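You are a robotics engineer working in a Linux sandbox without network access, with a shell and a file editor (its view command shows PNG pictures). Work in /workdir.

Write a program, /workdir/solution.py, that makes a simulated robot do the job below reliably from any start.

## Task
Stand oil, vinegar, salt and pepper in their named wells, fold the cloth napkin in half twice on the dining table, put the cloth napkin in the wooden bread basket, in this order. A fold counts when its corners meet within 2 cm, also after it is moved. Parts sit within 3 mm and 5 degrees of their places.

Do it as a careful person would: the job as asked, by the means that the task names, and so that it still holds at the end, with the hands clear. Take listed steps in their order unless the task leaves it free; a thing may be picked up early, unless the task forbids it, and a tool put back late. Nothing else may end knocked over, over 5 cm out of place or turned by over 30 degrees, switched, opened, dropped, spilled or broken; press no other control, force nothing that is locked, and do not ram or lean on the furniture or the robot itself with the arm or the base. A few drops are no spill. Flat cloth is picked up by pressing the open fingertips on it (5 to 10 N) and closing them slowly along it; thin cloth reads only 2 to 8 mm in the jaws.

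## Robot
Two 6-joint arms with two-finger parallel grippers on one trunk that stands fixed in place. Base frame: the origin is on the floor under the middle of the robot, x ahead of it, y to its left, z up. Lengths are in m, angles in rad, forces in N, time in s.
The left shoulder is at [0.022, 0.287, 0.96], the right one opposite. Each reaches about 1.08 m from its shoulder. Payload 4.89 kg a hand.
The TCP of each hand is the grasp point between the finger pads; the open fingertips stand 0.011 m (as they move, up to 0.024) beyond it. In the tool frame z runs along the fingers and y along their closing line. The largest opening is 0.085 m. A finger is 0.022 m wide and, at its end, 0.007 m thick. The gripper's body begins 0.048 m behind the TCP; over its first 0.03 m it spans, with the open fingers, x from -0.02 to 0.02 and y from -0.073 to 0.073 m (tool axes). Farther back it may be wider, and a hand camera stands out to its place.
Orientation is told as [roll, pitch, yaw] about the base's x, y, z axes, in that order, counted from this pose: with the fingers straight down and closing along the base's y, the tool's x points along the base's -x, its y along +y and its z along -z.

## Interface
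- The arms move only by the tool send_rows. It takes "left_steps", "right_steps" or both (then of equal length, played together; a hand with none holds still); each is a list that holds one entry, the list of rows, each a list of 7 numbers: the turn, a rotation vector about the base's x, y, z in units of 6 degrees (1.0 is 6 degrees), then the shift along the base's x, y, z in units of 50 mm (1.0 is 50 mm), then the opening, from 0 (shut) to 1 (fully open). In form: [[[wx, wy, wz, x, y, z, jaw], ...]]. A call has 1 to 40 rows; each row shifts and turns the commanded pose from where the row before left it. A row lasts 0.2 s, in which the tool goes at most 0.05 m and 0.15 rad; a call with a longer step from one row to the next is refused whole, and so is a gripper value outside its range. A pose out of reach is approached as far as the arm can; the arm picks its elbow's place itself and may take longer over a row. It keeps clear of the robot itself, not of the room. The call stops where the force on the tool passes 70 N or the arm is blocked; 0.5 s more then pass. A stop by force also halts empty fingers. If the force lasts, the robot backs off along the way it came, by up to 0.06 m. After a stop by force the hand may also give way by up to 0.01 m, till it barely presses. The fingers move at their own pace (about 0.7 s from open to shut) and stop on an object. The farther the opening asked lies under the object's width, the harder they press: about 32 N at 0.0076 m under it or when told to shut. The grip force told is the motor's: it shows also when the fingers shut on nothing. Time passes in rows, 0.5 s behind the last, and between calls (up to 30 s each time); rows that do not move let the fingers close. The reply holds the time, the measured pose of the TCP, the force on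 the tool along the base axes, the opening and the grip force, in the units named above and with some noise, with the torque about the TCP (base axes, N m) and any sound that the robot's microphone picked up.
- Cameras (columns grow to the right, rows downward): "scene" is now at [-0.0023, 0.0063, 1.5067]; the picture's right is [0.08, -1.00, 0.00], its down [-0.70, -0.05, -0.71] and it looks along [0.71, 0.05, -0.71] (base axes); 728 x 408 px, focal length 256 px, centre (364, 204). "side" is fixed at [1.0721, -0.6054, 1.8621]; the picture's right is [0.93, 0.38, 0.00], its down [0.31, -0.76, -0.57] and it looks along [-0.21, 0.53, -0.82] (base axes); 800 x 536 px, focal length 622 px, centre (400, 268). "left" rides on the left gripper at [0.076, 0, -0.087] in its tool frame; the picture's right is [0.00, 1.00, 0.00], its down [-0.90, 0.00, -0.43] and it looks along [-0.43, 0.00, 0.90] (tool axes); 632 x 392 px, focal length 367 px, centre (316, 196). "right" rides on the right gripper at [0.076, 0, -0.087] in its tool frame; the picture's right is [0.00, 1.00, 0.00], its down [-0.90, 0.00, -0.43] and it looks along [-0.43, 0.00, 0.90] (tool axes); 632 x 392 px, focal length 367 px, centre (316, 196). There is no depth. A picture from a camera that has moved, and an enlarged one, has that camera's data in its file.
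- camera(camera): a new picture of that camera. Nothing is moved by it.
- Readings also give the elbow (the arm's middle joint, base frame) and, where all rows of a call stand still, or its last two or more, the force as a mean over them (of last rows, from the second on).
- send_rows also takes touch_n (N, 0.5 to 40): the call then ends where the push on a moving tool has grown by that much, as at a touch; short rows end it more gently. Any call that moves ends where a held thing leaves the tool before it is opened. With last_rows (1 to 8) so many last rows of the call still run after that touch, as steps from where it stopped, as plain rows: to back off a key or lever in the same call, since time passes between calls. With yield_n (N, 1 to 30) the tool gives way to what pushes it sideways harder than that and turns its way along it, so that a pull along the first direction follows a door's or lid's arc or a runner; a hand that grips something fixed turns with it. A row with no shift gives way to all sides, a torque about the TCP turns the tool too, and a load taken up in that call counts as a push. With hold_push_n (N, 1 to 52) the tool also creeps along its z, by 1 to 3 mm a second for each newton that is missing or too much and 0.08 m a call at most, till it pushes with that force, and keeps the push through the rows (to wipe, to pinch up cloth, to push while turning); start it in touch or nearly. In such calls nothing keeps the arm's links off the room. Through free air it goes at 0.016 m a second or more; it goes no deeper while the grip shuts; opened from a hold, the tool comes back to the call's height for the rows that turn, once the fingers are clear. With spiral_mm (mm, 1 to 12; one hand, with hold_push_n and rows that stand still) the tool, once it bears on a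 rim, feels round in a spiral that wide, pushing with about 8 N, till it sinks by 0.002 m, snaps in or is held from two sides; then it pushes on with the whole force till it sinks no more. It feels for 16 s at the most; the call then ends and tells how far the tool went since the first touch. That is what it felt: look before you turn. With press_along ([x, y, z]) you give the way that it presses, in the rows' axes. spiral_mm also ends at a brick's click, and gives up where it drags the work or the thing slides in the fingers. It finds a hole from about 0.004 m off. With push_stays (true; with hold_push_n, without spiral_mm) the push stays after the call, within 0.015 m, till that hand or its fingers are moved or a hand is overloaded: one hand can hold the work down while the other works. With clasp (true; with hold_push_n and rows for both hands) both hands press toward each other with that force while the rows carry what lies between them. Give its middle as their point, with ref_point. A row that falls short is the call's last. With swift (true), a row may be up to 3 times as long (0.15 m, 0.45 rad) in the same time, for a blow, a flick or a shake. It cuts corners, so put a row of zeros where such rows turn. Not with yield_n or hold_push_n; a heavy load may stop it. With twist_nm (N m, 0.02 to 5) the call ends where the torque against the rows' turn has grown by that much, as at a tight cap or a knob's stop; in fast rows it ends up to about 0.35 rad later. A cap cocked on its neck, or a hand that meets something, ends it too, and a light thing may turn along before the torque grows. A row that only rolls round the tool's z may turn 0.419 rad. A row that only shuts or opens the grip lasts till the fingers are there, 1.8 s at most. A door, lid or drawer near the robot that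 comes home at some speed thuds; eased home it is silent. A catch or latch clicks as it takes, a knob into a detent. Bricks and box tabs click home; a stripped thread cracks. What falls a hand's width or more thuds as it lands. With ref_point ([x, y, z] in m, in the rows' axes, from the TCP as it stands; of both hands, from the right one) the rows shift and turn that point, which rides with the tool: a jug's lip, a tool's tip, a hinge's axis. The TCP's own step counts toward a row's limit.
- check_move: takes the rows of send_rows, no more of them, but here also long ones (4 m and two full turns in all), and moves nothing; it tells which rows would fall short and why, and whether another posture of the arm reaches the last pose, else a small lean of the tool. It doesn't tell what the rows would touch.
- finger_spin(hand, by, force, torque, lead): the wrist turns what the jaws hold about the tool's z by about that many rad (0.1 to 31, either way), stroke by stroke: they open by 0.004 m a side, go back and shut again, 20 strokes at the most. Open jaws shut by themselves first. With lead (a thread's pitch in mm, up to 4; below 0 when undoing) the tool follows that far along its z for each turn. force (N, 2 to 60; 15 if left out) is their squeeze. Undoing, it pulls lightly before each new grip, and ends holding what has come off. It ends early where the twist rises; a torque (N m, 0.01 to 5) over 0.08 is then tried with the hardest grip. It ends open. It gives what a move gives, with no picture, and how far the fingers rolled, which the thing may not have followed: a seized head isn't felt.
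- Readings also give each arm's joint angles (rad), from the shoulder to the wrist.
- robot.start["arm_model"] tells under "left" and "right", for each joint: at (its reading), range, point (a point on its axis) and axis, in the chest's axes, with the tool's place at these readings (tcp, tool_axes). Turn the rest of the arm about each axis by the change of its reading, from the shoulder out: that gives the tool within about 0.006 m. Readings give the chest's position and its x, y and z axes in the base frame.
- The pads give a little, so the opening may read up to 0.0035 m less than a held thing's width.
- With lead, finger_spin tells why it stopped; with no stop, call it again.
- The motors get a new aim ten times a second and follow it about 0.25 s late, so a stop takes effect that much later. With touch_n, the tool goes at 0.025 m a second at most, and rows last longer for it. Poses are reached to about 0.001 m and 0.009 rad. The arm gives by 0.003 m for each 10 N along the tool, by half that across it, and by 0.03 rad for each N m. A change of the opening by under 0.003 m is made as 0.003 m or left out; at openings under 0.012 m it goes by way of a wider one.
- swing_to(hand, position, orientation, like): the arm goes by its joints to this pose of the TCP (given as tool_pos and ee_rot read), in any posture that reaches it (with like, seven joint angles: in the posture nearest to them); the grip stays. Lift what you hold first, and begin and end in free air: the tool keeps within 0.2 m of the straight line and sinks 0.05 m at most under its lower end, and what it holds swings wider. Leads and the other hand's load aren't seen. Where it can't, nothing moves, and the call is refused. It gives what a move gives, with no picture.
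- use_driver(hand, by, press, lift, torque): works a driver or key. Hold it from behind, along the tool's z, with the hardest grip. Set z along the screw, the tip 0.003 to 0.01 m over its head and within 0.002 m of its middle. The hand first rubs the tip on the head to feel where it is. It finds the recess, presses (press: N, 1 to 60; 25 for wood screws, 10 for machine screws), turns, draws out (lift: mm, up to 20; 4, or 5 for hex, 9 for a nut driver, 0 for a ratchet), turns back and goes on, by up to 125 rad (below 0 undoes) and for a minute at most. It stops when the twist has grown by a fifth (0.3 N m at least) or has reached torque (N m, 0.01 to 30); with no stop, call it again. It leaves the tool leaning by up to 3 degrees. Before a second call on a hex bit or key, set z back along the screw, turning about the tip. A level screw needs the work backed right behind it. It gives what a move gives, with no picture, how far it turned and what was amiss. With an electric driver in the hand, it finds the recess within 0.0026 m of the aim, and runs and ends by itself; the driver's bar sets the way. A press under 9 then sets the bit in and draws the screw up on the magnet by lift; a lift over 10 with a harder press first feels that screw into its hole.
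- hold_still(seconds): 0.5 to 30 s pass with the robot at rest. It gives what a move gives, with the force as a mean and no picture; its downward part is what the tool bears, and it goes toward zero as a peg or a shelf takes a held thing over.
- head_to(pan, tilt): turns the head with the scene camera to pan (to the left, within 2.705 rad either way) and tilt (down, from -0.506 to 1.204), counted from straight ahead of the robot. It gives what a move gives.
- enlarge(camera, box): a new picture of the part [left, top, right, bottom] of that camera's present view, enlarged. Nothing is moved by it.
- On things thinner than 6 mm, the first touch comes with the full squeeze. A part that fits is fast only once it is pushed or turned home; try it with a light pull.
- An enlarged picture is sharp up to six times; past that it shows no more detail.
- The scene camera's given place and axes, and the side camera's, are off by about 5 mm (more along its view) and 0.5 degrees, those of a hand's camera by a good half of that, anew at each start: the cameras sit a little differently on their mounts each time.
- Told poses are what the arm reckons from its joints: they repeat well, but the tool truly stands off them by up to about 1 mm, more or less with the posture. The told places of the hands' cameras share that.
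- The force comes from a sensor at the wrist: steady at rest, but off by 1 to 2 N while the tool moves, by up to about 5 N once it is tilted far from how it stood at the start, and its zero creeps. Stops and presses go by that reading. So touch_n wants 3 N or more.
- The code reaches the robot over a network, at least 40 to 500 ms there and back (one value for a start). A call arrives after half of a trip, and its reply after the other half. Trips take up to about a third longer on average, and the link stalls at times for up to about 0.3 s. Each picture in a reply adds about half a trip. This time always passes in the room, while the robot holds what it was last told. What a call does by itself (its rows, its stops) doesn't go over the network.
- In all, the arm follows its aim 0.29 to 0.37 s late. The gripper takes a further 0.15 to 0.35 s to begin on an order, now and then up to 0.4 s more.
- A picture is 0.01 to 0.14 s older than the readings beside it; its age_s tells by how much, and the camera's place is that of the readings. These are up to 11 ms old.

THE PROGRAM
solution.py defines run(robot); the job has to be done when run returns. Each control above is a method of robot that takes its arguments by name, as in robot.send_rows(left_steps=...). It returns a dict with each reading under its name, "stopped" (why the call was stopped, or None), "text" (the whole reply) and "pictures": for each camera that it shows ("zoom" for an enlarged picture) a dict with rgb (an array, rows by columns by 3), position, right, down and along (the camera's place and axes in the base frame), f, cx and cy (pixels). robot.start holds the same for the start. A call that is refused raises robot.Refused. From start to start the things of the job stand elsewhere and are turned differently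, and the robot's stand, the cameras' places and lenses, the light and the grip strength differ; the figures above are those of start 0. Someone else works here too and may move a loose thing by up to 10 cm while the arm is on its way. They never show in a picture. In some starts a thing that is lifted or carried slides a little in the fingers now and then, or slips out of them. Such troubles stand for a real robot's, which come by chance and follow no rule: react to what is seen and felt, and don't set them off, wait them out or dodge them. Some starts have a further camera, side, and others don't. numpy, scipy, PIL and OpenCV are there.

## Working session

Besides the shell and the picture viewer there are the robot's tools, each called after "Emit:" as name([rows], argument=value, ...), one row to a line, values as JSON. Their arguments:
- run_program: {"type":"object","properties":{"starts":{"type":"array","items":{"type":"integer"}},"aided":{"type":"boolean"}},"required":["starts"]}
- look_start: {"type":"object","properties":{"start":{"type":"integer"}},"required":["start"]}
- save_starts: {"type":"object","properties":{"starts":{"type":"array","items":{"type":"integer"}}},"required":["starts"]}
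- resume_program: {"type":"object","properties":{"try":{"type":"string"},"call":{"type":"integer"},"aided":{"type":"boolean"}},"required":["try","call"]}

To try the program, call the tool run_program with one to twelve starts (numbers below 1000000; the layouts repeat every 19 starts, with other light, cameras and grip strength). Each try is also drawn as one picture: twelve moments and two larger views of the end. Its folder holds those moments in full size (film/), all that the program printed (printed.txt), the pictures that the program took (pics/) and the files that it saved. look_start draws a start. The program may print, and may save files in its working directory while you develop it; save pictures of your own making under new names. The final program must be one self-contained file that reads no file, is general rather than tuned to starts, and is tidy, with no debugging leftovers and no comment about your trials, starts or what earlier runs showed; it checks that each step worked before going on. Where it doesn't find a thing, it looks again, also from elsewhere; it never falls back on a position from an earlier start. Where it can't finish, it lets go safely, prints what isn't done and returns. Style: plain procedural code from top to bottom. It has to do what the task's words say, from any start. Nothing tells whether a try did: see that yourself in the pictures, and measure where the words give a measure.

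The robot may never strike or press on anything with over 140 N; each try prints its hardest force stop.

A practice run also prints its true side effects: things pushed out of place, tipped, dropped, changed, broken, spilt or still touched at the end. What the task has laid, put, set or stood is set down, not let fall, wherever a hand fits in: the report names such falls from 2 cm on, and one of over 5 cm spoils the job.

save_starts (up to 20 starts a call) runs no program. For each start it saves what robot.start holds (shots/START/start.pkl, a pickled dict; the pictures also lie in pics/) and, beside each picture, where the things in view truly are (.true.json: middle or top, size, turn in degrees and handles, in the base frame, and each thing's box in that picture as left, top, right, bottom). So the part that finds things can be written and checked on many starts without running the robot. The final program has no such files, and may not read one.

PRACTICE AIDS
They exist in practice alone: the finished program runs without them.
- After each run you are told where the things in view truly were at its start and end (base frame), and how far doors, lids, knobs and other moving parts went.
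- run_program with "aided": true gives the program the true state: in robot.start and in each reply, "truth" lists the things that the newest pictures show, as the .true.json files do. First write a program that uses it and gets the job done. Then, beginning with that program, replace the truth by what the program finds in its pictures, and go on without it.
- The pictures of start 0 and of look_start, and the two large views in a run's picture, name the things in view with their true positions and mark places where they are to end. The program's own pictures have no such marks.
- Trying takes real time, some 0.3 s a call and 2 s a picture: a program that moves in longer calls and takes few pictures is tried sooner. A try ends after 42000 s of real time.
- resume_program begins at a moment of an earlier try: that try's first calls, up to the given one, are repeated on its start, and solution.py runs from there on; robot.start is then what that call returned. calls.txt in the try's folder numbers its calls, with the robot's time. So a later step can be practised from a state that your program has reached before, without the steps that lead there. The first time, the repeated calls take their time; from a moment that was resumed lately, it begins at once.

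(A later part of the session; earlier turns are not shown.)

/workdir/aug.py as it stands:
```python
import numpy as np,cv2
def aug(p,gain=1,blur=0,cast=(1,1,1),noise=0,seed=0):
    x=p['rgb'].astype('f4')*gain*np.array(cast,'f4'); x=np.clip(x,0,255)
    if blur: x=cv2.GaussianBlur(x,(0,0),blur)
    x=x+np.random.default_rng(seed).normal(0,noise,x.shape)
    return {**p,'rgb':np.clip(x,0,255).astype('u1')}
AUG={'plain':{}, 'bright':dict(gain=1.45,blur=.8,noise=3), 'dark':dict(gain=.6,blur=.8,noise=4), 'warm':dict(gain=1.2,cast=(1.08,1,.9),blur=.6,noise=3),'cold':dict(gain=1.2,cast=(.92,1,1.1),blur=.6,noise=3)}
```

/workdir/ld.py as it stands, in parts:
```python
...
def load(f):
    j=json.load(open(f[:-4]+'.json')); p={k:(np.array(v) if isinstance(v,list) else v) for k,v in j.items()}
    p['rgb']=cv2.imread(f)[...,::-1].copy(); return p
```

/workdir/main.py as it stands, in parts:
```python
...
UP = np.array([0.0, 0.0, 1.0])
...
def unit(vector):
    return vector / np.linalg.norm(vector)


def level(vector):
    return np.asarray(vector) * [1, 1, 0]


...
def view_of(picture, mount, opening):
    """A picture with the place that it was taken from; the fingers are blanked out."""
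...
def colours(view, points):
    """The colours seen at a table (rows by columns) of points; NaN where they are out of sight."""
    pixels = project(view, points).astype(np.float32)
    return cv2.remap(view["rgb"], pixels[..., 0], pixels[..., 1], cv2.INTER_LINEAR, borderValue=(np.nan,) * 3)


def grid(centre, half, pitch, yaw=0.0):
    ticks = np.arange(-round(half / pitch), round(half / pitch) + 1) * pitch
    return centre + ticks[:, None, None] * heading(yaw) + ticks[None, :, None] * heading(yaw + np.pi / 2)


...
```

```bash
cd /workdir && sed -n 420,780p main.py
```

```text
                     * share(tint | white, -end, end - 0.025, 0.04) * share(white, end - 0.01, end, 0.022))
            found.append((score.max(), points.reshape(-1, 3)[score.argmax()], yaw))
        return max(found, key=lambda entry: entry[0])

    _, middle, yaw = best_match(around, half, 0.002, np.radians(np.arange(-180, 180, 12)))
    score, middle, yaw = best_match(middle, 0.008, 0.001, yaw + np.radians(np.arange(-12, 13, 2)))
    print(round(score,2), end=' ')
    return (middle, yaw) if score > 0.0 else None


def crossing(views, points):
    """Where the lines of sight to these points, one in each view, come closest."""
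    rays = [unit(point - eye(view)[0]) for view, point in zip(views, points)]
    across = [np.eye(3) - np.outer(ray, ray) for ray in rays]
    return np.linalg.solve(sum(across), sum(matrix @ point for matrix, point in zip(across, points)))


# ---------------------------------------------------------------- seeing the napkin and the basket

def blueness(rgb):
    return (rgb[..., 2] - rgb[..., 0]) / (rgb[..., 2] + rgb[..., 0] + 20)


def cloth_outline(view, around, half):
    """The outline of the largest compact blue patch, and whether all of it is in sight; None if there is none."""
    points = grid(around, half, 0.001)
    blue = blueness(cv2.GaussianBlur(colours(view, points), (0, 0), 1))
    mask = cv2.morphologyEx((blue > CLOTH_BLUENESS).astype(np.uint8), cv2.MORPH_OPEN, np.ones((3, 3), np.uint8))
    patches = [patch for patch in cv2.findContours(mask, cv2.RETR_EXTERNAL, cv2.CHAIN_APPROX_NONE)[0]
               if cv2.contourArea(patch) > max(6000, 0.7 * np.prod(cv2.minAreaRect(patch)[1]))]
    if not patches:
        return None, False
    columns, rows = max(patches, key=cv2.contourArea)[:, 0].T
    hidden = cv2.dilate(np.isnan(blue).astype(np.uint8), np.ones((7, 7), np.uint8), borderValue=1)
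    return points[rows, columns], not hidden[rows, columns].any()


def rectangle(outline):
    """The corners of the rectangle round an outline: near right, far right, far left, near left."""
    box = cv2.boxPoints(cv2.minAreaRect((outline[:, :2] * 1000).astype(np.float32))) / 1000
    box = np.c_[box, np.full(4, outline[0, 2])]
    return box[np.argsort(bearing(box - box.mean(0)))]


def tips(outline):
    """The points of an outline that reach farthest toward the corners of the rectangle round it."""
    box = rectangle(outline)
    return outline[np.argmax(outline @ (box - box.mean(0)).T, 0)]


def cloth_corner(view, guess, outward):
    """The cloth's corner near the guess that points in the given direction, or None."""
    points = grid(guess, 0.035, 0.0005)
    blue = blueness(cv2.GaussianBlur(colours(view, points), (0, 0), 1))
    patches = cv2.findContours((blue > CLOTH_BLUENESS).astype(np.uint8), cv2.RETR_EXTERNAL, cv2.CHAIN_APPROX_NONE)[0]
    if not patches:
        return None
    columns, rows = max(patches, key=cv2.contourArea)[:, 0].T
    outline = points[rows, columns]
    tip = outline[np.argmax(outline @ outward)]
    if abs(tip - guess).max() > 0.02 or np.isnan(colours(view, (tip + ring(12) * 0.008)[None])).any():
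        return None
    edge = outline[abs(np.linalg.norm(outline - tip, axis=1) - 0.009) < 0.005] - tip
    normals = heading(bearing(outward) + np.array([np.pi / 4, -np.pi / 4]))
    offsets = edge @ normals.T
    sides = [offsets[offsets.argmax(1) == index, index] for index in (0, 1)]
    return tip + np.array([side.mean() for side in sides]) @ normals if min(map(len, sides)) > 8 else None


def see_basket(view, around, half):
    """The middle of the basket's floor and its yaw, from the square of its straw-coloured rim, or None."""
    def best_square(centre, reach, pitch, yaws):
        found = []
        for yaw in yaws:
            points = grid(centre, reach + BASKET_HALF + 0.01, pitch, yaw)
            rgb = colours(view, points)
            straw = np.clip(rgb[..., 1] - 0.7 * rgb[..., 2], 0, 130)
            inner, outer = round((BASKET_HALF - 0.003) / pitch), round((BASKET_HALF + 0.004) / pitch)
            sides = []
            for axis in (0, 1):
                window = (int(0.17 / pitch) | 1, 1)[::1 - 2 * axis]
                for sign in (-1, 1):
                    step = np.roll(straw, sign * inner, axis) - np.roll(straw, sign * outer, axis)
                    sides.append(cv2.blur(np.clip(np.nan_to_num(step), -40, 40), window))
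            score = np.sort(sides, 0)[:3].mean(0)[outer:-outer, outer:-outer]
            found.append((score.max(), points[outer:-outer, outer:-outer].reshape(-1, 3)[score.argmax()], yaw))
        return max(found, key=lambda entry: entry[0])

    rim = at_height(around, state["table"] + BASKET_HEIGHT - 0.003)
    _, rim, yaw = best_square(rim, half, 0.002, np.radians(np.arange(-45, 45, 3)))
    score, rim, yaw = best_square(rim, 0.006, 0.001, yaw + np.radians(np.arange(-3, 3.1, 0.5)))
    return (at_height(rim, state["table"] + BASKET_FLOOR), yaw) if score > 18 else None


# ---------------------------------------------------------------- finding things

def find_table():
    """Measure the table's height, and the left camera's mount, on the corners of the flat napkin."""
    for view, spot in searching("left", state["table"]):
        outline, _ = cloth_outline(view, spot, 0.45)
        if outline is None:
            continue
        box = rectangle(outline)
        middle = box.mean(0)
        views = [look_at("left", middle, 0.54, 0.0, 0.25), look_at("left", (box[2] + box[3]) / 2, 0.36, -1.3, 0.2)]
        views += [look_at("left", box[3], 0.24, yaw, lean) for yaw, lean in ((-1.2, 0.0), (0.0, 0.45), (1.0, 0.0))]
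        corners = calibrate("left", [view] + views, box, lambda view, mark: cloth_corner(view, mark, mark - middle))
        if corners is not None:
            state["table"] = corners[0, 2] - 0.001
            return corners
    raise Stuck("the napkin was not found")


def find_stand():
    """The four wells by name; the right camera's mount is measured on them."""
    for view, spot in searching("right", state["table"] + BOARD_HEIGHT + STAND_HEIGHT):
        mouths = see_mouths(view, spot, 0.3)
        if len(mouths) < 2:
            continue
        middle = np.median(mouths, 0)
        views = [look_at("right", middle + [0, aside, 0], 0.25, yaw, lean)
                 for aside, yaw, lean in ((0, -1.2, 0), (-0.05, 0, 0.4), (0.05, 0, 0), (0, 1.2, 0))]
        wells = see_wells(views, middle, 0.12)
        if len(wells) == len(BOTTLE_HEIGHT):
            mouths = calibrate("right", [view] + views, list(wells.values()), well_centre)
            if mouths is not None:
                return dict(zip(wells, mouths))
    raise Stuck("the stand's four wells were not found")


def find_well(name, last):
    """The named well, measured from straight above; it is sought afresh if it is not where it was last seen."""
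    for view, spot in chain([(None, last)], searching("right", last[2])):
        rough = spot if view is None else see_wells([view], spot, 0.3).get(name)
        for yaw in (0.0, 0.8, -0.8) if rough is not None else ():
            above = look_at("right", rough, 0.24, yaw)
            unmoved = [mouth for mouth in see_mouths(above, last, 0.04) if np.linalg.norm(mouth - last) < 0.003]
            well = unmoved[0] if unmoved else see_wells([above], rough, 0.06).get(name)
            if well is not None and np.linalg.norm(well - rough) < 0.02:
                return well
    raise Stuck(f"the {name} well was not found")


def find_bottles(names, tops, board):
    """Bring the tops of the named bottles up to date, looking first where they were last seen."""
    views = searching("right", board)
    if all(name in tops for name in names):
        spot = np.mean([tops[name] for name in names], 0)
        views = chain([(look_at("right", spot, 0.3, 0.0, 0.15), spot)], views)
    for view, spot in views:
        heights = {name: tops[name][2] if name in tops else board + BOTTLE_HEIGHT[name] for name in names}
        seen = {name: see_bottle(view, name, at_height(spot, z), 0.22) for name, z in heights.items()}
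        tops.update({name: top for name, top in seen.items() if top is not None})
        names = [name for name, top in seen.items() if top is None]
        if not names:
            return
    raise Stuck(f"the {names[0]} was not found standing")


def find_cloth(last, size):
    """The outline of the whole napkin, about `size` across, looking first where it should be."""
    for view, spot in chain([(None, last)], searching("left", last[2])):
        outline = spot[None] if view is None else cloth_outline(view, spot, 0.45)[0]
        for extra in (0.0, 0.03, 0.1) if outline is not None else ():
            spot = (outline.min(0) + outline.max(0)) / 2
            view = look_at("left", spot, 0.18 + 1.2 * size + extra, 0.0, 0.25 if size > 0.2 else 0.0)
            outline, whole = cloth_outline(view, spot, 0.28)
            if whole:
                return outline, view
            if outline is None:
                break
    raise Stuck("the napkin was not found")


def find_basket(last=None):
    """The middle of the basket's floor and its yaw, looking first where it was last seen."""
    views = searching("left", state["table"])
    for view, spot in views if last is None else chain([(None, last)], views):
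        rough = (spot,) if view is None else see_basket(view, spot, 0.28)
        if rough is not None:
            basket = see_basket(look_at("left", rough[0], 0.5, 0.0, 0.05), rough[0], 0.11)
            if basket is not None:
                return basket
    raise Stuck("the basket was not found")


# ---------------------------------------------------------------- standing the bottles in their wells

def hand_shape(opening):
    """Points on the fingers, the gripper's body and the camera, from the TCP in the hand's axes."""
    fingers = [(ahead * half, side * (opening / 2 + out), up) for ahead in (-1, 0, 1) for side in (-1, 1)
               for half, out, up in ((0.011, 0.008, -0.022), (0.013, 0.018, 0.01), (0.02, 0.032, 0.04))]
    body = [(ahead, left, 0.046) for ahead in (-0.02, 0.02) for left in (-0.045, -0.03, 0.03, 0.045)]
    camera = [(ahead, left, 0.055) for ahead in (-0.04, -0.06, -0.08, -0.1) for left in (-0.025, 0, 0.025)]
    return np.array(fingers + body + camera)


def clearance(places, shape, tops):
    """The least distance of a shape from the bottles with these tops, for each row of places."""
    points = places[..., None, None, :] + shape[:, None]
    depth = tops[:, 2] - points[..., 2]
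    aside = np.linalg.norm(points[..., :2] - tops[:, :2], axis=-1)
    aside -= np.interp(depth, [CAP_HEIGHT, 0.027], [CAP_RADIUS, BOTTLE_RADIUS])
    return np.maximum(aside, -depth).min((-3, -2, -1))


def safety(gap):
    """What a gap is worth: a narrow one counts heavily, and a wide one no more than a sufficient one."""
    return np.interp(gap, [-0.05, 0.0, 0.007, 0.012], [-1.0, -0.04, 0.007, 0.012])


def plan_carry(foot, grip, well, others, turns):
    """The best of the (yaw, lean) turns for the hand, and its way to above the well: low, round the other bottles."""
    start, goal = (at_height(place, max(foot[2], well[2]) + grip + 0.01) for place in (foot, well))
    aside = np.cross(UP, unit(goal - start + 1e-6))
    ways = [[start, start + (goal - start) * first + aside * out, start + (goal - start) * second + aside * out, goal]
            for out in np.arange(-0.09, 0.091, 0.01) for first in (0, 0.15, 0.3) for second in (0.55, 0.75, 1)]
    over = others[:, 2].max() + grip + 0.015
    ways = np.array(ways + [[start, at_height(start, over), at_height(goal, over), goal]])
    effort = 0.02 * np.linalg.norm(np.diff(ways, axis=1), axis=2).sum(1) + 0.04 * np.ptp(ways[..., 2], axis=1)
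    places = np.concatenate(np.linspace(ways[:, :-1], ways[:, 1:], 14), 1)
    ends = np.array([[foot + UP * grip], [well + UP * (grip - WELL_DEPTH)]])
    plans = []
    for yaw, lean in turns:
        rotation = facing(yaw, lean)
        room = clearance(ends, rotation.apply(hand_shape(BOTTLE_OPENING)), others).min()
        reached = spare_reach("right", ways + UP * 0.02, rotation).min(1) > 0
        if room > 0 and reached.any():
            loaded = np.r_[rotation.apply(hand_shape(2 * BOTTLE_RADIUS)), ring(16) * BOTTLE_RADIUS - UP * grip]
            merit = np.where(reached, safety(clearance(places, loaded, others)) + safety(room) - effort, -np.inf)
            plans.append((merit.max() - 0.002 * abs(yaw) - 0.06 * lean, yaw, lean, ways[merit.argmax()]))
    return max(plans, key=lambda plan: plan[0])[1:] if plans else None


def measure_bottle(name, top, yaw, lean, tallest):
    """The bottle's top from two sides, ending above it with the hand turned for the grip; None if it is gone."""
    views, seen = [], []
    for rotation in (facing(yaw - np.copysign(1.3, yaw), lean), facing(yaw, lean)):
        place = at_height(top, max(top[2] + 0.04, tallest + 0.035))
        travel({"right": (within_reach("right", place, rotation), rotation, BOTTLE_OPENING)})
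        views.append(look("right"))
        seen.append(see_bottle(views[-1], name, top, 0.04))
        if seen[-1] is None:
            return None
    if np.linalg.norm(seen[0] - seen[1]) > 0.025:
        return None
    return fit_cap(views, crossing(views, seen))


def holds_bottle():
    return abs(reading("right", "grip_width") - 2 * BOTTLE_RADIUS) < 0.004


def put_hand(place, rotation, step):
    """Move the right hand and take out what it misses by."""
    for _ in range(3):
        if slide({"right": (place, rotation, None)}, step) or np.linalg.norm(tcp("right") - place) < 0.0004:
            return


def still_there(view, name, top):
    """Whether the named bottle's shoulder, and its cap as long as that is in sight, are where they were measured."""
    if np.isnan(colours(view, (top + ring(8) * 0.007)[None])).any():
        return tinted(shoulder_colours(view, top[None], 0.9), name).mean() > 0.4
    return bottle_likeness(view, name, top[None])[0] > 0.1


def grip_bottle(name, top, grip, rotation):
    """Go down round the bottle, watching it, and shut on it. Returns its foot from the TCP, in the hand's axes, or None."""
    foot = top - UP * BOTTLE_HEIGHT[name]
    for place in np.linspace(top + UP * 0.03, foot + UP * grip, 6):
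        if slide({"right": (within_reach("right", place, rotation), rotation, BOTTLE_OPENING)}, 0.005, touch_n=6):
            return None
        if not still_there(look("right"), name, top):
            return None
    set_opening("right", 0.0)
    return turn("right").inv().apply(foot - tcp("right")) * [1, 0, 1] if holds_bottle() else None


def lower_bottle(z, rotation):
    """Lower the held bottle until it bears on something or the TCP is at this height."""
    slide({"right": (at_height(tcp("right"), z), rotation, None)}, 0.004, touch_n=4)


def let_go_of_bottle():
    set_opening("right", BOTTLE_OPENING - 0.006)
    rise("right")


def seat_bottle(well, foot_in_hand, rotation):
    """Lower the bottle into the well; where it meets the rim, lift it and try a little to the side."""
    above = well - rotation.apply(foot_in_hand)
    height = tcp("right")[2]
    for nudge in [np.zeros(3), *ring(6) * 0.0012, *ring(8) * 0.0022]:
        put_hand(at_height(above + nudge, height), rotation, 0.02)
        if not holds_bottle():
            return False
        lower_bottle(above[2] - WELL_DEPTH - 0.004, rotation)
        if tcp("right")[2] < above[2] - 0.005:
            return True
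        height = tcp("right")[2] + 0.004
        slide({"right": (at_height(tcp("right"), height), rotation, None)})
    return False


def carry_bottle(way, rotation):
    """Take the held bottle along the way, a leg at a time; False if it slips out."""
    for place in way:
        if holds_bottle() and np.linalg.norm(place - tcp("right")) > 0.003:
            slide({"right": (place, rotation, None)}, 0.02)
    return holds_bottle()


def stands_at(view, name, seat):
    top = see_bottle(view, name, seat, 0.02)
    return top is not None and np.linalg.norm(top - seat) < 0.005


def not_in_their_wells(seats):
    """Those of the named bottles whose tops are not seen where they are when seated."""
    for yaw in (0.0, 0.8, -0.8):
        if seats:
            view = look_at("right", np.mean(list(seats.values()), 0), 0.15 + 0.02 * len(seats), yaw, 0.2)
            seats = {name: seat for name, seat in seats.items() if not stands_at(view, name, seat)}
    return list(seats)


def stand_bottle(name, well, tops):
    """One try at putting the named bottle in its well; True once it is seen standing there."""
    height = BOTTLE_HEIGHT[name]
    grip = min(height - 0.026, 0.066)
    others = np.array([top for other, top in tops.items() if other != name])
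    turns = [(yaw, lean) for lean in (0.0, 0.15, 0.3) for yaw in np.radians(np.arange(-90, 91, 15))]
    plan = plan_carry(tops[name] - UP * height, grip, well, others, turns)
    top = plan and measure_bottle(name, tops[name], *plan[:2], others[:, 2].max())
    if top is None:
        return False
    tops[name] = top
    plan = plan_carry(top - UP * height, grip, well, others, [plan[:2]])
    if plan is None:
        return False
    rotation, way = facing(*plan[:2]), plan[2]
    foot_in_hand = grip_bottle(name, top, grip, rotation)
    seated = (foot_in_hand is not None and carry_bottle(way[:-1], rotation)
              and seat_bottle(well, foot_in_hand, rotation))
    if not seated and carry_bottle(way[::-1], rotation):
        lower_bottle(top[2] - height + grip - 0.004, rotation)
    let_go_of_bottle()
    if seated:
        tops[name] = well + UP * (height - WELL_DEPTH)
    return seated and not not_in_their_wells({name: tops[name]})


def stand_bottles():
    """Put each bottle in its well. Returns where their tops then are."""
    wells, tops = find_stand(), {}
    board = wells["oil"][2] - STAND_HEIGHT
    for name in BOTTLE_HEIGHT:
        for _ in range(8):
            well = find_well(name, wells[name])
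            shifted = np.linalg.norm(well - wells[name]) > 0.004
```

```bash
cd /workdir && sed -n 780,1080p main.py; cat shim.py
```

```text
            shifted = np.linalg.norm(well - wells[name]) > 0.004
            wells[name] = well
            find_bottles([other for other in BOTTLE_HEIGHT if shifted or other not in state["done"]], tops, board)
            if stand_bottle(name, well, tops):
                state["done"].append(name)
                break
        else:
            raise Stuck(f"the {name} did not go into its well")
    park("right")
    return tops


# ---------------------------------------------------------------- handling cloth

def holds_cloth(*hands):
    return all(0.0008 < reading(hand, "grip_width") < 0.012 for hand in hands)


def tighten(hand):
    """The fingers stop early on a soft wad of cloth: ease them and shut them again until they squeeze it."""
    for _ in range(3):
        if reading(hand, "grip_width") > 0.0034:
            eased = max(reading(hand, "grip_width") + 0.0022, 0.006)
            follow({hand: [(tcp(hand), turn(hand), opening) for opening in (eased, 0.0)]})


def pinch(spots, opening, drift=np.zeros(3), closing=(0.75, 0.5, 0.25, 0)):
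    """Press each hand's open fingertips on its (spot, turn) and shut them along the cloth; True if all hold it.

    The hands shift by `drift` while the fingers shut."""
    for height, step in ((0.05, 0.04), (0.0035, 0.02)):
        slide({hand: (at_height(spot, state["table"] + FINGERTIP + height), rotation, opening)
               for hand, (spot, rotation) in spots.items()}, step)
    parts = (1, 1, 1, 1, 1, *closing)
    follow({hand: [(tcp(hand) + drift * (1 - part), turn(hand), opening * part) for part in parts] for hand in spots},
           hold_push_n=7)
    for hand in spots:
        tighten(hand)
    return holds_cloth(*spots)


def hoist(spots, height, step):
    """Lift the pinched cloth until the fingertips are this far over the table; True if it is still held."""
    slide({hand: (at_height(tcp(hand), state["table"] + FINGERTIP + height), rotation, 0.0)
           for hand, (_, rotation) in spots.items()}, step)
    return holds_cloth(*spots)


def lay_down(ends, direction, profile, sweep):
    """Lay hanging cloth down along the direction, up to each hand's (end, turn), and let go of it.

    The profile's rows are the fingertips' distance before the end, their height over it and the hand's tilt.
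    Opening, the fingers sweep on past the end, which flattens the crease."""
    profile = np.array(profile)[::-1]

    def pose(hand, before):
        end, rotation = ends[hand]
        height, tilt = (np.interp(before, profile[:, 0], profile[:, column]) for column in (1, 2))
        rotation = tilted(rotation, direction, tilt)
        return end - direction * before + UP * height + rotation.apply(UP) * FINGERTIP, rotation, 0.0

    befores = [profile[-1, 0], *np.arange(0, profile[-1, 0], 0.012)[::-1]]
    if not slide({hand: pose(hand, befores[0]) for hand in ends}, 0.02, 0.08):
        follow({hand: [pose(hand, before) for before in befores] for hand in ends})
    slope = np.sin(profile[0, 2])
    rows = [(0.003 * k, 0.004 * k * slope, 0.0085 * k) for k in (1, 2, 3)]
    rows += [(0.009 + sweep * k / 3, 0.012 * slope + 0.002 * k, 0.0255) for k in (1, 2, 3)]
    follow({hand: [(tcp(hand) + direction * on + UP * up, turn(hand), width) for on, up, width in rows]
            for hand in ends})
    rise(*ends)


def drop_pinch(*hands):
    """Give up a pinch: lower whatever is held onto the table, open and go up."""
    slide({hand: (at_height(tcp(hand), state["table"] + FINGERTIP + 0.015), turn(hand), None) for hand in hands}, 0.02)
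    follow({hand: [(tcp(hand), turn(hand), 0.03)] for hand in hands})
    rise(*hands)


def extent(outline, ahead):
    """The middle of an outline and its size along `ahead` and across, from the middle parts of its four sides."""
    axes = np.array([ahead, np.cross(UP, ahead)])
    local = outline @ axes.T
    local -= (centre := (local.min(0) + local.max(0)) / 2)
    sides = np.array([[np.median(local[(abs(local[:, 1 - axis]) < 0.04) & (sign * local[:, axis] > 0), axis])
                       for sign in (-1, 1)] for axis in (0, 1)])
    return at_height((centre + sides.mean(1)) @ axes, outline[0, 2]), sides[:, 1] - sides[:, 0]


# ---------------------------------------------------------------- folding the napkin

def basket_axes(yaw):
    return heading([yaw, yaw + np.pi / 2])


def touching_point(corners, basket):
    """Where the basket stands on the napkin's edge or right against it, or None."""
    middle, yaw = basket
    square = ring(180) / abs(ring(180)).max(1, keepdims=True) * BASKET_HALF
    rim = middle + square[:, :2] @ basket_axes(yaw)
    napkin = corners[:, :2].astype(np.float32)
    depth = np.array([cv2.pointPolygonTest(napkin, (float(x), float(y)), True) for x, y, _ in rim])
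    return rim[depth.argmax()] if depth.max() > -0.005 else None


def push_basket_off(corners, basket, touch, most):
    """Hold the napkin down with the right hand, and push the basket off its edge from inside with the left."""
    middle, yaw = basket
    away = unit(corners[2] + corners[3] - corners[0] - corners[1])
    touch = touch + unit(middle - touch) * 0.012
    line = np.concatenate([start + np.arange(0, 0.3, 0.002)[:, None] * away for start in (middle, touch)])
    inside = abs((line - middle) @ basket_axes(yaw).T).max(1) < BASKET_HALF - BASKET_WALL - 0.022
    finger, hold = line[inside][-1], touch - away * 0.26
    holding, pushing = facing(bearing(-away)), facing(yaw)
    for height, step in ((0.14, 0.04), (0.03, 0.025)):
        travel({"right": (within_reach("right", at_height(hold, state["table"] + height), holding), holding, 0.0),
                "left": (at_height(finger, state["table"] + height + 0.008), pushing, 0.0)}, step)
    follow({"right": [(tcp("right"), turn("right"), 0.0)] * 6}, hold_push_n=16, push_stays=True)
    start, unloaded = tcp("left"), np.array(reading("left", "force"))
    for stroke in np.arange(0.008, most + 0.013, 0.008):
        slide({"left": (start + away * stroke, pushing, None)}, 0.004)
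        pull = np.linalg.norm(level(reading("left", "force") - unloaded))
        if pull > 25 or (stroke > 0.028 and pull < 2):
            break
    slide({"left": (tcp("left") - away * 0.008, pushing, None)})
    rise(*HANDS)
    park("right")


def clear_napkin(middle):
    """Find the flat napkin and make sure that the basket is off it. Returns its corners and the basket."""
    basket = find_basket()
    home = basket[0]
    for tries_left in (2, 1, 0):
        corners = tips(find_cloth(middle, 0.3)[0])
        touch, leeway = touching_point(corners, basket), 0.045 - np.linalg.norm(basket[0] - home)
        if touch is None or leeway < 0.015 or not tries_left:
            return corners, basket
        push_basket_off(corners, basket, touch, leeway)
        basket = find_basket(basket[0])


def side_grips(corners):
    """For each hand, the spot on the first fold's line near its side of the napkin, and its turn there."""
    ahead = unit(corners[1] + corners[2] - corners[0] - corners[3])
    inset = np.cross(UP, ahead) * 0.03
    return ahead, {"right": (corners[:2].mean(0) + inset, facing(bearing(-inset))),
                   "left": (corners[2:].mean(0) - inset, facing(bearing(inset)))}


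def corners_from_above(corners):
    """Bring both hands over the napkin's sides and measure the corners from there; None if one is not in place."""
    ahead, spots = side_grips(corners)
    travel({hand: (within_reach(hand, spot + UP * 0.21 - ahead * 0.02, rotation), rotation, FIRST_PINCH)
            for hand, (spot, rotation) in spots.items()})
    views = [look("right")] * 2 + [look("left")] * 2
    seen = [cloth_corner(view, corner, corner - corners.mean(0)) for view, corner in zip(views, corners)]
    return None if any(corner is None for corner in seen) else np.array(seen)


def first_fold(corners):
    """Pinch the napkin's middle line at both sides, lift until the halves hang together, and lay them down.

    Returns the middle of the folded strip and the napkin's width."""
    for _ in range(3):
        measured = corners_from_above(corners)
        if measured is not None:
            ahead, spots = side_grips(measured)
            width = np.linalg.norm(measured[1] + measured[2] - measured[0] - measured[3]) / 2
            hang = (width - FIRST_PINCH) / 2
            if pinch(spots, FIRST_PINCH):
                state["table"] = np.mean([tcp(hand)[2] for hand in HANDS]) - FINGERTIP
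                if hoist(spots, hang + 0.02, 0.02):
                    ends = {hand: (at_height(spot - ahead * 0.12, state["table"]), rotation)
                            for hand, (spot, rotation) in spots.items()}
                    lay_down(ends, -ahead, [(0.18, hang + 0.022, 0.3), (0, 0.01, 0.55)], 0.025)
                    park("right")
                    return measured.mean(0) - ahead * 0.055, width
            drop_pinch(*HANDS)
        park("right")
        corners = tips(find_cloth(corners.mean(0), 0.3)[0])
    raise Stuck("the napkin could not be picked up for the first fold")


def measure_strip(middle, width):
    """The middle of the once-folded napkin, on the line that brings its open corners together, and its yaw."""
    outline, view = find_cloth(at_height(middle, state["table"] + 0.002), width / 2)
    box = rectangle(outline)
    ahead, left = basket_axes(bearing(box[1] + box[2] - box[0] - box[3]))
    ends = [cloth_corner(view, box[1], ahead - left), cloth_corner(view, box[2], ahead + left)]
    ends = box[1:3] if any(end is None for end in ends) else np.array(ends)
    left = unit(ends[1] - ends[0])
    middle, size = extent(outline, np.cross(left, UP))
    if abs(size - [width / 2, width]).max() > 0.025:
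        raise Stuck("the first fold did not come out even")
    return middle + left * ((ends.mean(0) - middle) @ left), bearing(left) - np.pi / 2


def second_fold(middle, width):
    """Pinch the strip's middle with the left hand, lift until the halves hang together, and lay them down.

    The last stretch drags them along the table, which pulls the layers straight.
    Returns the middle of the folded square and the direction of its closed side."""
    hang = (width - SECOND_PINCH) / 2 + 0.005
    for _ in range(3):
        middle, yaw = measure_strip(middle, width)
        if "first fold" not in state["done"]:
            state["done"].append("first fold")
        left, rotation = heading(yaw + np.pi / 2), facing(yaw + SECOND_SKEW)
        spots = {"left": (middle + left * SECOND_SHIFT, rotation)}
        if pinch(spots, SECOND_PINCH) and hoist(spots, hang + 0.035, 0.02):
            profile = [(0.24, hang + 0.03, 0.15), (0.185, hang - 0.015, 0.25), (0.06, 0.016, 0.5), (0, 0.012, 0.5)]
            lay_down({"left": (at_height(middle + left * 0.08, state["table"]), rotation)}, left, profile, 0.035)
            return middle + left * 0.03, left
        drop_pinch("left")
    raise Stuck("the napkin could not be picked up for the second fold")


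# ---------------------------------------------------------------- putting the napkin in the basket

def measure_square(middle, spine, width):
    """The twice-folded napkin's outline, its middle, and how far it is from there to its closed side."""
    outline, _ = find_cloth(middle + UP * 0.002, width / 2)
    middle, size = extent(outline, spine)
    if abs(size - width / 2).max() > 0.025:
        raise Stuck("the napkin does not lie folded to a quarter")
    return outline, middle - UP * 0.002, size[0] / 2


def stow_napkin(middle, spine, width, basket):
    """Pinch the folded napkin by its closed side, so that the layers hang together, and lay it in the basket.

    The inner finger stays where it is set down, and so keeps the layers from sliding over each other.
    The hand is tilted until the outer finger runs on the table, so that no layer slips under it."""
    middle, hang = at_height(middle, state["table"]), width / 2 - CARRY_PINCH + 0.003
    closing = (0.85, 0.7, 0.55, 0.4, 0.25, 0.1, 0, 0, 0)
    for _ in range(3):
        floor, yaw = basket = find_basket(basket[0])
        _, middle, half = measure_square(middle, spine, width)
        if "second fold" not in state["done"]:
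            state["done"].append("second fold")
        spot, upright = middle + spine * (half - CARRY_PINCH / 2 + 0.007), facing(bearing(spine) - np.pi / 2)
        if not (pinch({"left": (spot, tilted(upright, spine, 0.12))}, CARRY_PINCH, -spine * CARRY_PINCH / 2, closing)
                and hoist({"left": (spot, upright)}, hang + 0.06, 0.025)):
            drop_pinch("left")
            continue
        spine = heading(yaw + np.pi / 2)
        end = at_height(floor + spine * (hang - width / 4), state["table"] + BASKET_FLOOR)
        profile = [(hang + 0.049, hang + 0.054, 0), (hang + 0.027, hang + 0.004, 0), (hang / 2, hang / 2, 0.125)]
        lay_down({"left": (end, facing(yaw))}, spine, profile + [(0, 0.012, 0.25)], 0.015)
        outline, middle, _ = measure_square(floor, spine, width)
        floor, yaw = basket = find_basket(floor)
        if abs((outline - floor) @ basket_axes(yaw).T).max() < BASKET_HALF:
            state["done"].append("napkin in the basket")
            return
    raise Stuck("the napkin did not end up inside the basket")


# ---------------------------------------------------------------- the job

def let_go_safely():
    """Set down whatever the hands hold, and take them out of the way."""
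    for hand in HANDS:
        if state["opening"][hand] == 0 and reading(hand, "grip_width") > 0.0008:
            slide({hand: (at_height(tcp(hand), state["table"] + 0.04), turn(hand), None)}, 0.005, touch_n=4)
            set_opening(hand, reading(hand, "grip_width") + 0.015)
    park(*HANDS)


def run(robot):
    start = robot.start
    state.update(robot=robot, reply=start, table=USUAL_TABLE_HEIGHT, done=[], opening=dict.fromkeys(HANDS, WIDE),
                 mount={hand: np.zeros(6) for hand in HANDS},
                 shoulder={hand: np.add(start["chest position"], start["arm_model"][hand]["point"][0]) for hand in HANDS})
    try:
        park(*HANDS)
        corners = find_table()
        park("left")
        seats = stand_bottles()
        corners, basket = clear_napkin(corners.mean(0))
        middle, width = first_fold(corners)
        middle, spine = second_fold(middle, width)
        stow_napkin(middle, spine, width, basket)
        park("left")
        for name in not_in_their_wells(seats):
            state["done"].remove(name)
    except (Stuck, robot.Refused) as trouble:
        print(f"Stopped: {trouble}.")
    try:
        let_go_safely()
    except (Stuck, robot.Refused) as trouble:
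        print(f"The hands could not be cleared: {trouble}.")
    steps = [*BOTTLE_HEIGHT, "first fold", "second fold", "napkin in the basket"]
    missing = [step for step in steps if step not in state["done"]]
    print("Not done: " + ", ".join(missing) if missing else "All done.")


# ======================= development shim (not part of the final program)
import builtins as _b, functools as _ft, time as _time, traceback as _tb, os as _os, re as _re
np.set_printoptions(precision=4, suppress=True, linewidth=220)
_T0 = _time.time()
_S = {"depth": 0, "truth": {}, "calls": 0}
def _log(*a):
    with open("log.txt", "a") as f: _b.print(*a, file=f)
def _short(v):
    if isinstance(v, dict): return "<view>" if "rgb" in v else "{" + ", ".join(f"{k}:{_short(x)}" for k, x in v.items()) + "}"
    if isinstance(v, (list, tuple)): return "(" + ", ".join(_short(x) for x in v[:6]) + (",.." if len(v) > 6 else "") + ")"
    if isinstance(v, Rotation): return "R" + str(v.as_euler("ZYX").round(2))
    if isinstance(v, np.ndarray): return str(v.tolist() if v.dtype == bool else v.round(4).tolist()).replace(" ", "") if v.size <= 15 else f"<{v.shape}>"
    if isinstance(v, (float, np.floating)): return f"{v:.4f}"
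    return str(v)
def _trace(name):
    f = globals()[name]
    @_ft.wraps(f)
    def g(*a, **k):
        _S["depth"] += 1
        try: r = f(*a, **k)
        finally: _S["depth"] -= 1
        _log(f"{state['reply']['t']:6.1f} #{_S['calls']} w{_time.time()-_T0:.0f} " + " " * _S["depth"] + name, a[0] if a and isinstance(a[0], str) else "", "->", _short(r))
        if name in _AFTER: _AFTER[name](a, r)
        return r
    globals()[name] = g
def _thing(n): return _S["truth"].get(n)
def _gaps(tag):
    o = _thing("cloth napkin")
    if not o or "own_corners" not in o: return
    c = np.array(o["own_corners"])[:, :2]; d = lambda i, j: np.round((c[i] - c[j]) * 1000).astype(int)
    _log("GAP", tag, "NR-FR", d(0, 1), "NL-FL", d(3, 2), "FL-FR", d(2, 1), "NL-NR", d(3, 0), "top", o["top_z"], "max", round(1000 * max(np.linalg.norm(a - b) for a in c for b in c)), "C", o["own_corners"])
_N = {"oil": "oil cruet", "vinegar": "vinegar cruet", "salt": "salt cellar", "pepper": "pepper pot"}
def _bottle(a, r):
    o = _thing(_N[a[0]])
    if o: _log("   TRUE", a[0], {k: v for k, v in o.items() if k not in ("name", "box")})
def _widths(a, r): _log("   widths", *[(h, reading(h, "grip_width"), reading(h, "grasp_force"), float(round(tcp(h)[2], 4))) for h in a[0]])
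_AFTER = {"measure_strip": lambda a, r: _gaps("1"), "measure_square": lambda a, r: _gaps("2" if "second fold" not in state["done"] else "3"),
          "measure_bottle": _bottle, "stand_bottle": _bottle, "pinch": _widths, "hoist": _widths,
          "regrip": lambda a, r: _widths([[a[0]]], r), "calibrate": lambda a, r: _log("   mount", state["mount"][a[0]])}
for _n in ("find_table find_stand calibrate find_well find_bottles find_cloth find_basket plan_carry measure_bottle grip_bottle "
           "lower_bottle seat_bottle carry_bottle not_in_their_wells stand_bottle pinch regrip hoist lay_down drop_pinch extent touching_point "
           "push_basket_off clear_napkin corners_from_above first_fold measure_strip second_fold measure_square stow_napkin see_basket").split():
    if _n in globals(): _trace(_n)
class _Robot:
    def __init__(self, robot): self._r = robot; self.start = robot.start; self.Refused = robot.Refused
    def __getattr__(self, name):
        f = getattr(self._r, name)
        def g(**k):
            r = f(**k); _S["calls"] += 1
            t = r.get("truth")
            if t:
                for o in (t["things"] if isinstance(t, dict) else t):
                    if "centre" in o or "own_corners" in o: _S["truth"][o["name"]] = o
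            if r.get("stopped"): _log(f"{r['t']:6.1f} #{_S['calls']}    stopped:", str(r["stopped"])[:110], [(h, r[h + "_tool_pos"], r[h + "_force"]) for h in HANDS if h + "_steps" in k])
            return r
        return g
_run = run
def print(*a): _log("PRINT", *a); _b.print(*a)
def _start(): return int(_re.search(r"start(\d+)", _os.getcwd()).group(1))
def run(robot):
    try:
        if "_setup" in globals(): _setup(_start())
        _run(_Robot(robot))
    except Exception:
        _log("EXC", _tb.format_exc())
    _log("END wall", round(_time.time() - _T0), "cpu", round(_time.process_time()))
```

```bash
cd /workdir && cat t_l.py; cat ld.py; cat expg.py | head -50; ls runs | tail -5; ls runs/018_start512 runs/018_start512/pics | head -80 | tr '\n' ' '
```

```text
import glob,time
from main import *
from ld import load
from aug import *
np.set_printoptions(precision=3,suppress=True,linewidth=200)
ims=[]
for d,n,true,k in (('018_start512','salt',(.893,-.29),6),('018_start515','salt',(.83,-.167),6),('012_start2','pepper',(.938,-.305),5)):
    for f in sorted(glob.glob(f'runs/{d}/pics/*right.png'))[-k:]:
        p=load(f); v=view_of(p,np.zeros(6),.085)
        print(f[9:],end=' '); t=time.time()
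        r=see_lying(v,n,np.array([.87,-.24,.786]),.2)
        if r is None: print(); continue
        print(r[0][:2]-true,round(np.degrees(r[1])),'others:',end=' ')
        for o in BOTTLE_HEIGHT:
            if o!=n: see_lying(v,o,np.array([.87,-.24,.786]),.2)
        print('%.1fs'%(time.time()-t))
        P=grid(r[0],.06,.0005,r[1])[::-1,::-1]; rgb=colours(v,P); im=np.nan_to_num(rgb).astype('u1').copy()
        e=int(BOTTLE_HEIGHT[n]*1000); cv2.rectangle(im,(80,120-e),(160,120+e),(255,0,0),1)
        m=np.dstack([tinted(rgb,n)*255]+[((abs(chroma(rgb))<.22)&(rgb.min(-1)>90))*160]*2).astype('u1')
        ims.append(np.vstack([im,m]))
ims+=[0*ims[0]]*(-len(ims)%8)
cv2.imwrite('my/a.png',np.vstack([np.hstack(ims[i:i+8]) for i in range(0,len(ims),8)])[...,::-1])
import json,cv2,numpy as np
def load(f):
    j=json.load(open(f[:-4]+'.json')); p={k:(np.array(v) if isinstance(v,list) else v) for k,v in j.items()}
    p['rgb']=cv2.imread(f)[...,::-1].copy(); return p
def _init(robot, opening=0.0):
    state.update(robot=robot, reply=robot.start, table=.75, done=[], opening={"left": opening, "right": WIDE}, mount={h: np.zeros(6) for h in HANDS},
                 shoulder={"left": np.array([.06, .42, .96]), "right": np.array([.06, -.42, .96])})
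def _w(tag): _b.print(tag, reading("left", "grip_width"), reading("left", "grasp_force"), reading("left", "force")[2], end=" | ")
def _run(robot):
    _init(robot); _w("start")
    for ask in (0.004, 0.0, 0.006, 0.0, 0.009, 0.0, 0.012, 0.0):
        set_opening("left", ask); _w(ask)
032_start699
032_start701
032_start702
032_start703
032_start704
runs/018_start512: calls.txt film film.png log.txt pics printed.txt solution.py  runs/018_start512/pics: 000_left.json 000_left.png 000_right.json 000_right.png 000_scene.json 000_scene.png 000_side.json 000_side.png 004_left.json 004_left.png 006_left.json 006_left.png 009_left.json 009_left.png 011_left.json 011_left.png 014_left.json 014_left.png 016_left.json 016_left.png 020_right.json 020_right.png 023_right.json 023_right.png 025_right.json 025_right.png 028_right.json 028_right.png 030_right.json 030_right.png 033_right.json 033_right.png 035_right.json 035_right.png 038_right.json 038_right.png 040_right.json 040_right.png 042_right.json 042_right.png 045_right.json 045_right.png 047_right.json 047_right.png 049_right.json 049_right.png 052_right.json 052_right.png 054_right.json 054_right.png 069_right.json 069_right.png 071_right.json 071_right.png 074_right.json 074_right.png 076_right.json 076_right.png 079_right.json 079_right.png 081_right.json 081_right.png 083_right.json 083_right.png 086_right.json 086_right.png 088_right.json 088_right.png 090_right.json 090_right.png 
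```

```bash
cd /workdir && cat > t_l2.py <<'E'
import glob
from main import *
from ld import load
ims=[]
for d,n,true,k in (('018_start512','salt',(.893,-.29),6),('018_start515','salt',(.83,-.167),6),('012_start2','pepper',(.938,-.305),6)):
    row=[]
    for f in sorted(glob.glob(f'runs/{d}/pics/*right.png'))[-k:]:
        v=view_of(load(f),np.zeros(6),.085)
        P=grid(np.array([*true,.786]),.06,.0005)[::-1,::-1]; im=np.nan_to_num(colours(v,P)).astype('u1').copy()
        cv2.putText(im,f[-13:-10]+' '+str((v['position']-[*true,.786]).round(2)),(2,12),0,.4,(255,255,0),1)
        row.append(im)
    ims.append(np.hstack(row))
cv2.imwrite('my/a.png',np.vstack(ims)[...,::-1])
E
python3 t_l2.py; python3 - <<'E'
import cv2,glob
fs=sorted(glob.glob('/workdir/runs/018_start512/pics/*right.png'))
a=[cv2.imread(fs[i]) for i in (1,2,3,5)]
import numpy as np
cv2.imwrite('/workdir/my/b.png',np.vstack([np.hstack(a[:2]),np.hstack(a[2:])]))
E
```

```text
(no output)
```

View /workdir/my/a.png

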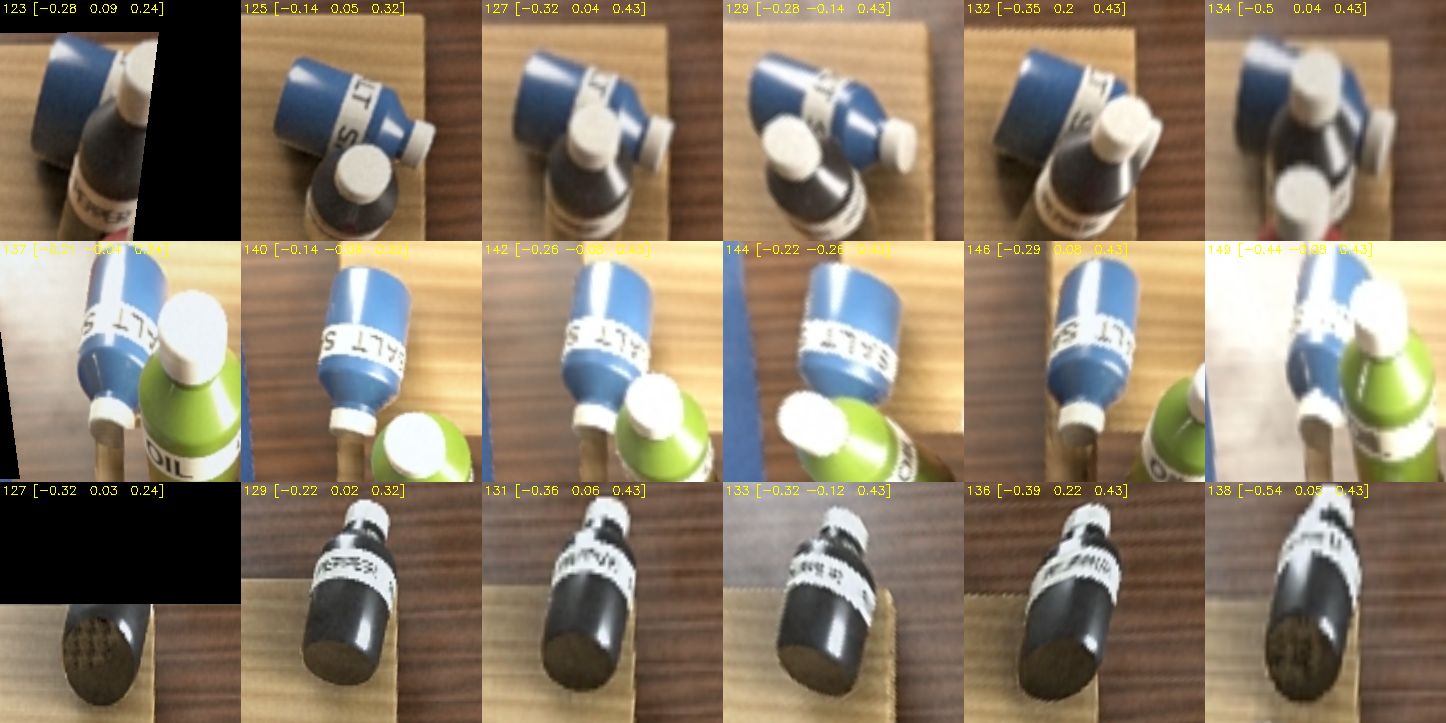

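View /workdir/my/b.png

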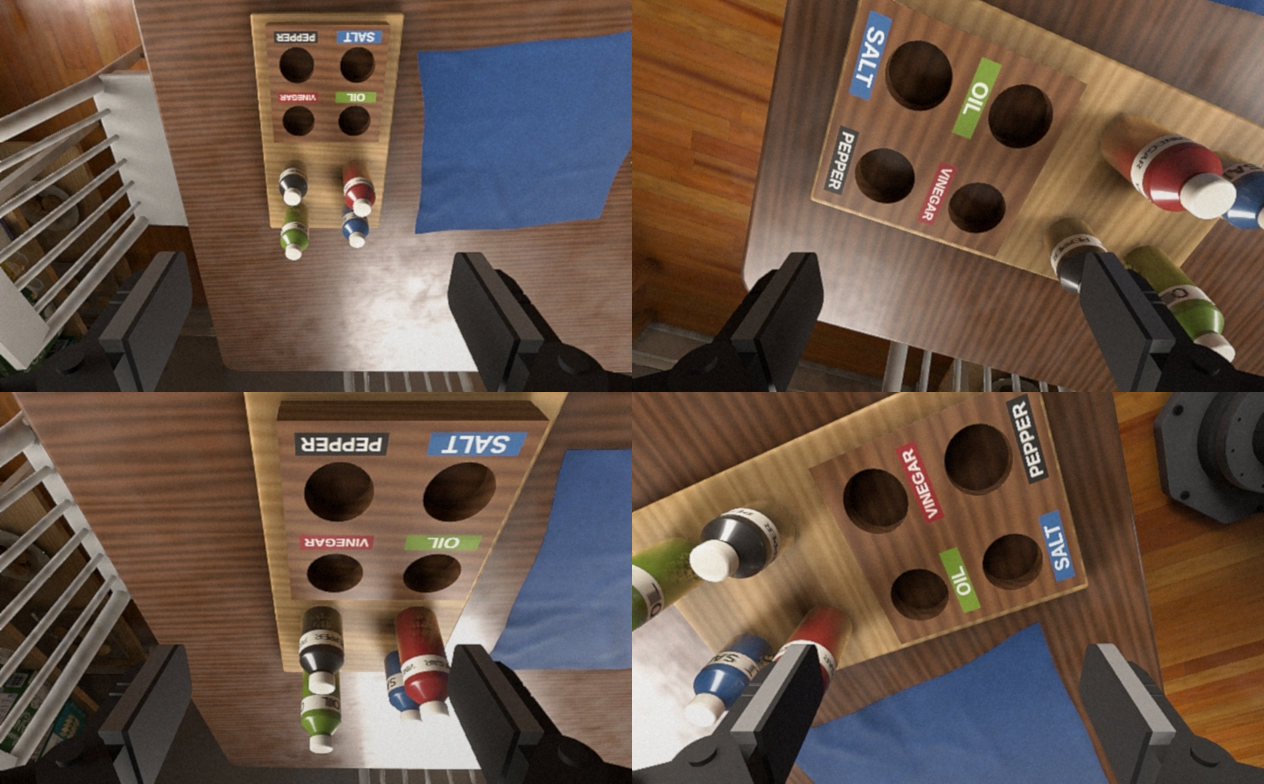

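```bash
cd /workdir && cat > t_l3.py <<'E'
import glob
from main import *
from ld import load
T={'oil':(.925,-.285),'vinegar':(.85,-.195),'salt':(.925,-.195),'pepper':(.85,-.285)}
fs=sorted(glob.glob('runs/018_start512/pics/*right.png'))
row=[]
for i,n in ((3,'vinegar'),(3,'pepper'),(5,'oil'),(5,'salt'),(2,'vinegar'),(5,'pepper')):
    v=view_of(load(fs[i]),np.zeros(6),.0)
    v['rgb']=load(fs[i])['rgb'].astype('f4')
    c=np.array([*T[n],.766]); t=unit(level(v['position']-c)); s=np.cross(UP,t)
    z,a=np.meshgrid(np.arange(.11,-.01,-.00025),np.arange(-.028,.028,.00025),indexing='ij')
    P=c+UP*z[...,None]+s*a[...,None]+t*np.sqrt(np.maximum(.02**2-a**2,0))[...,None]
    im=np.nan_to_num(colours(v,P)).astype('u1').copy()
    for k in range(0,110,10): cv2.line(im,(0,440-k*4),(25,440-k*4),(255,255,0),1); cv2.putText(im,str(k),(0,438-k*4),0,.35,(255,255,0),1)
    row.append(im)
cv2.imwrite('my/a.png',np.hstack(row)[...,::-1])
E
python3 t_l3.py
```

```text
(no output)
```

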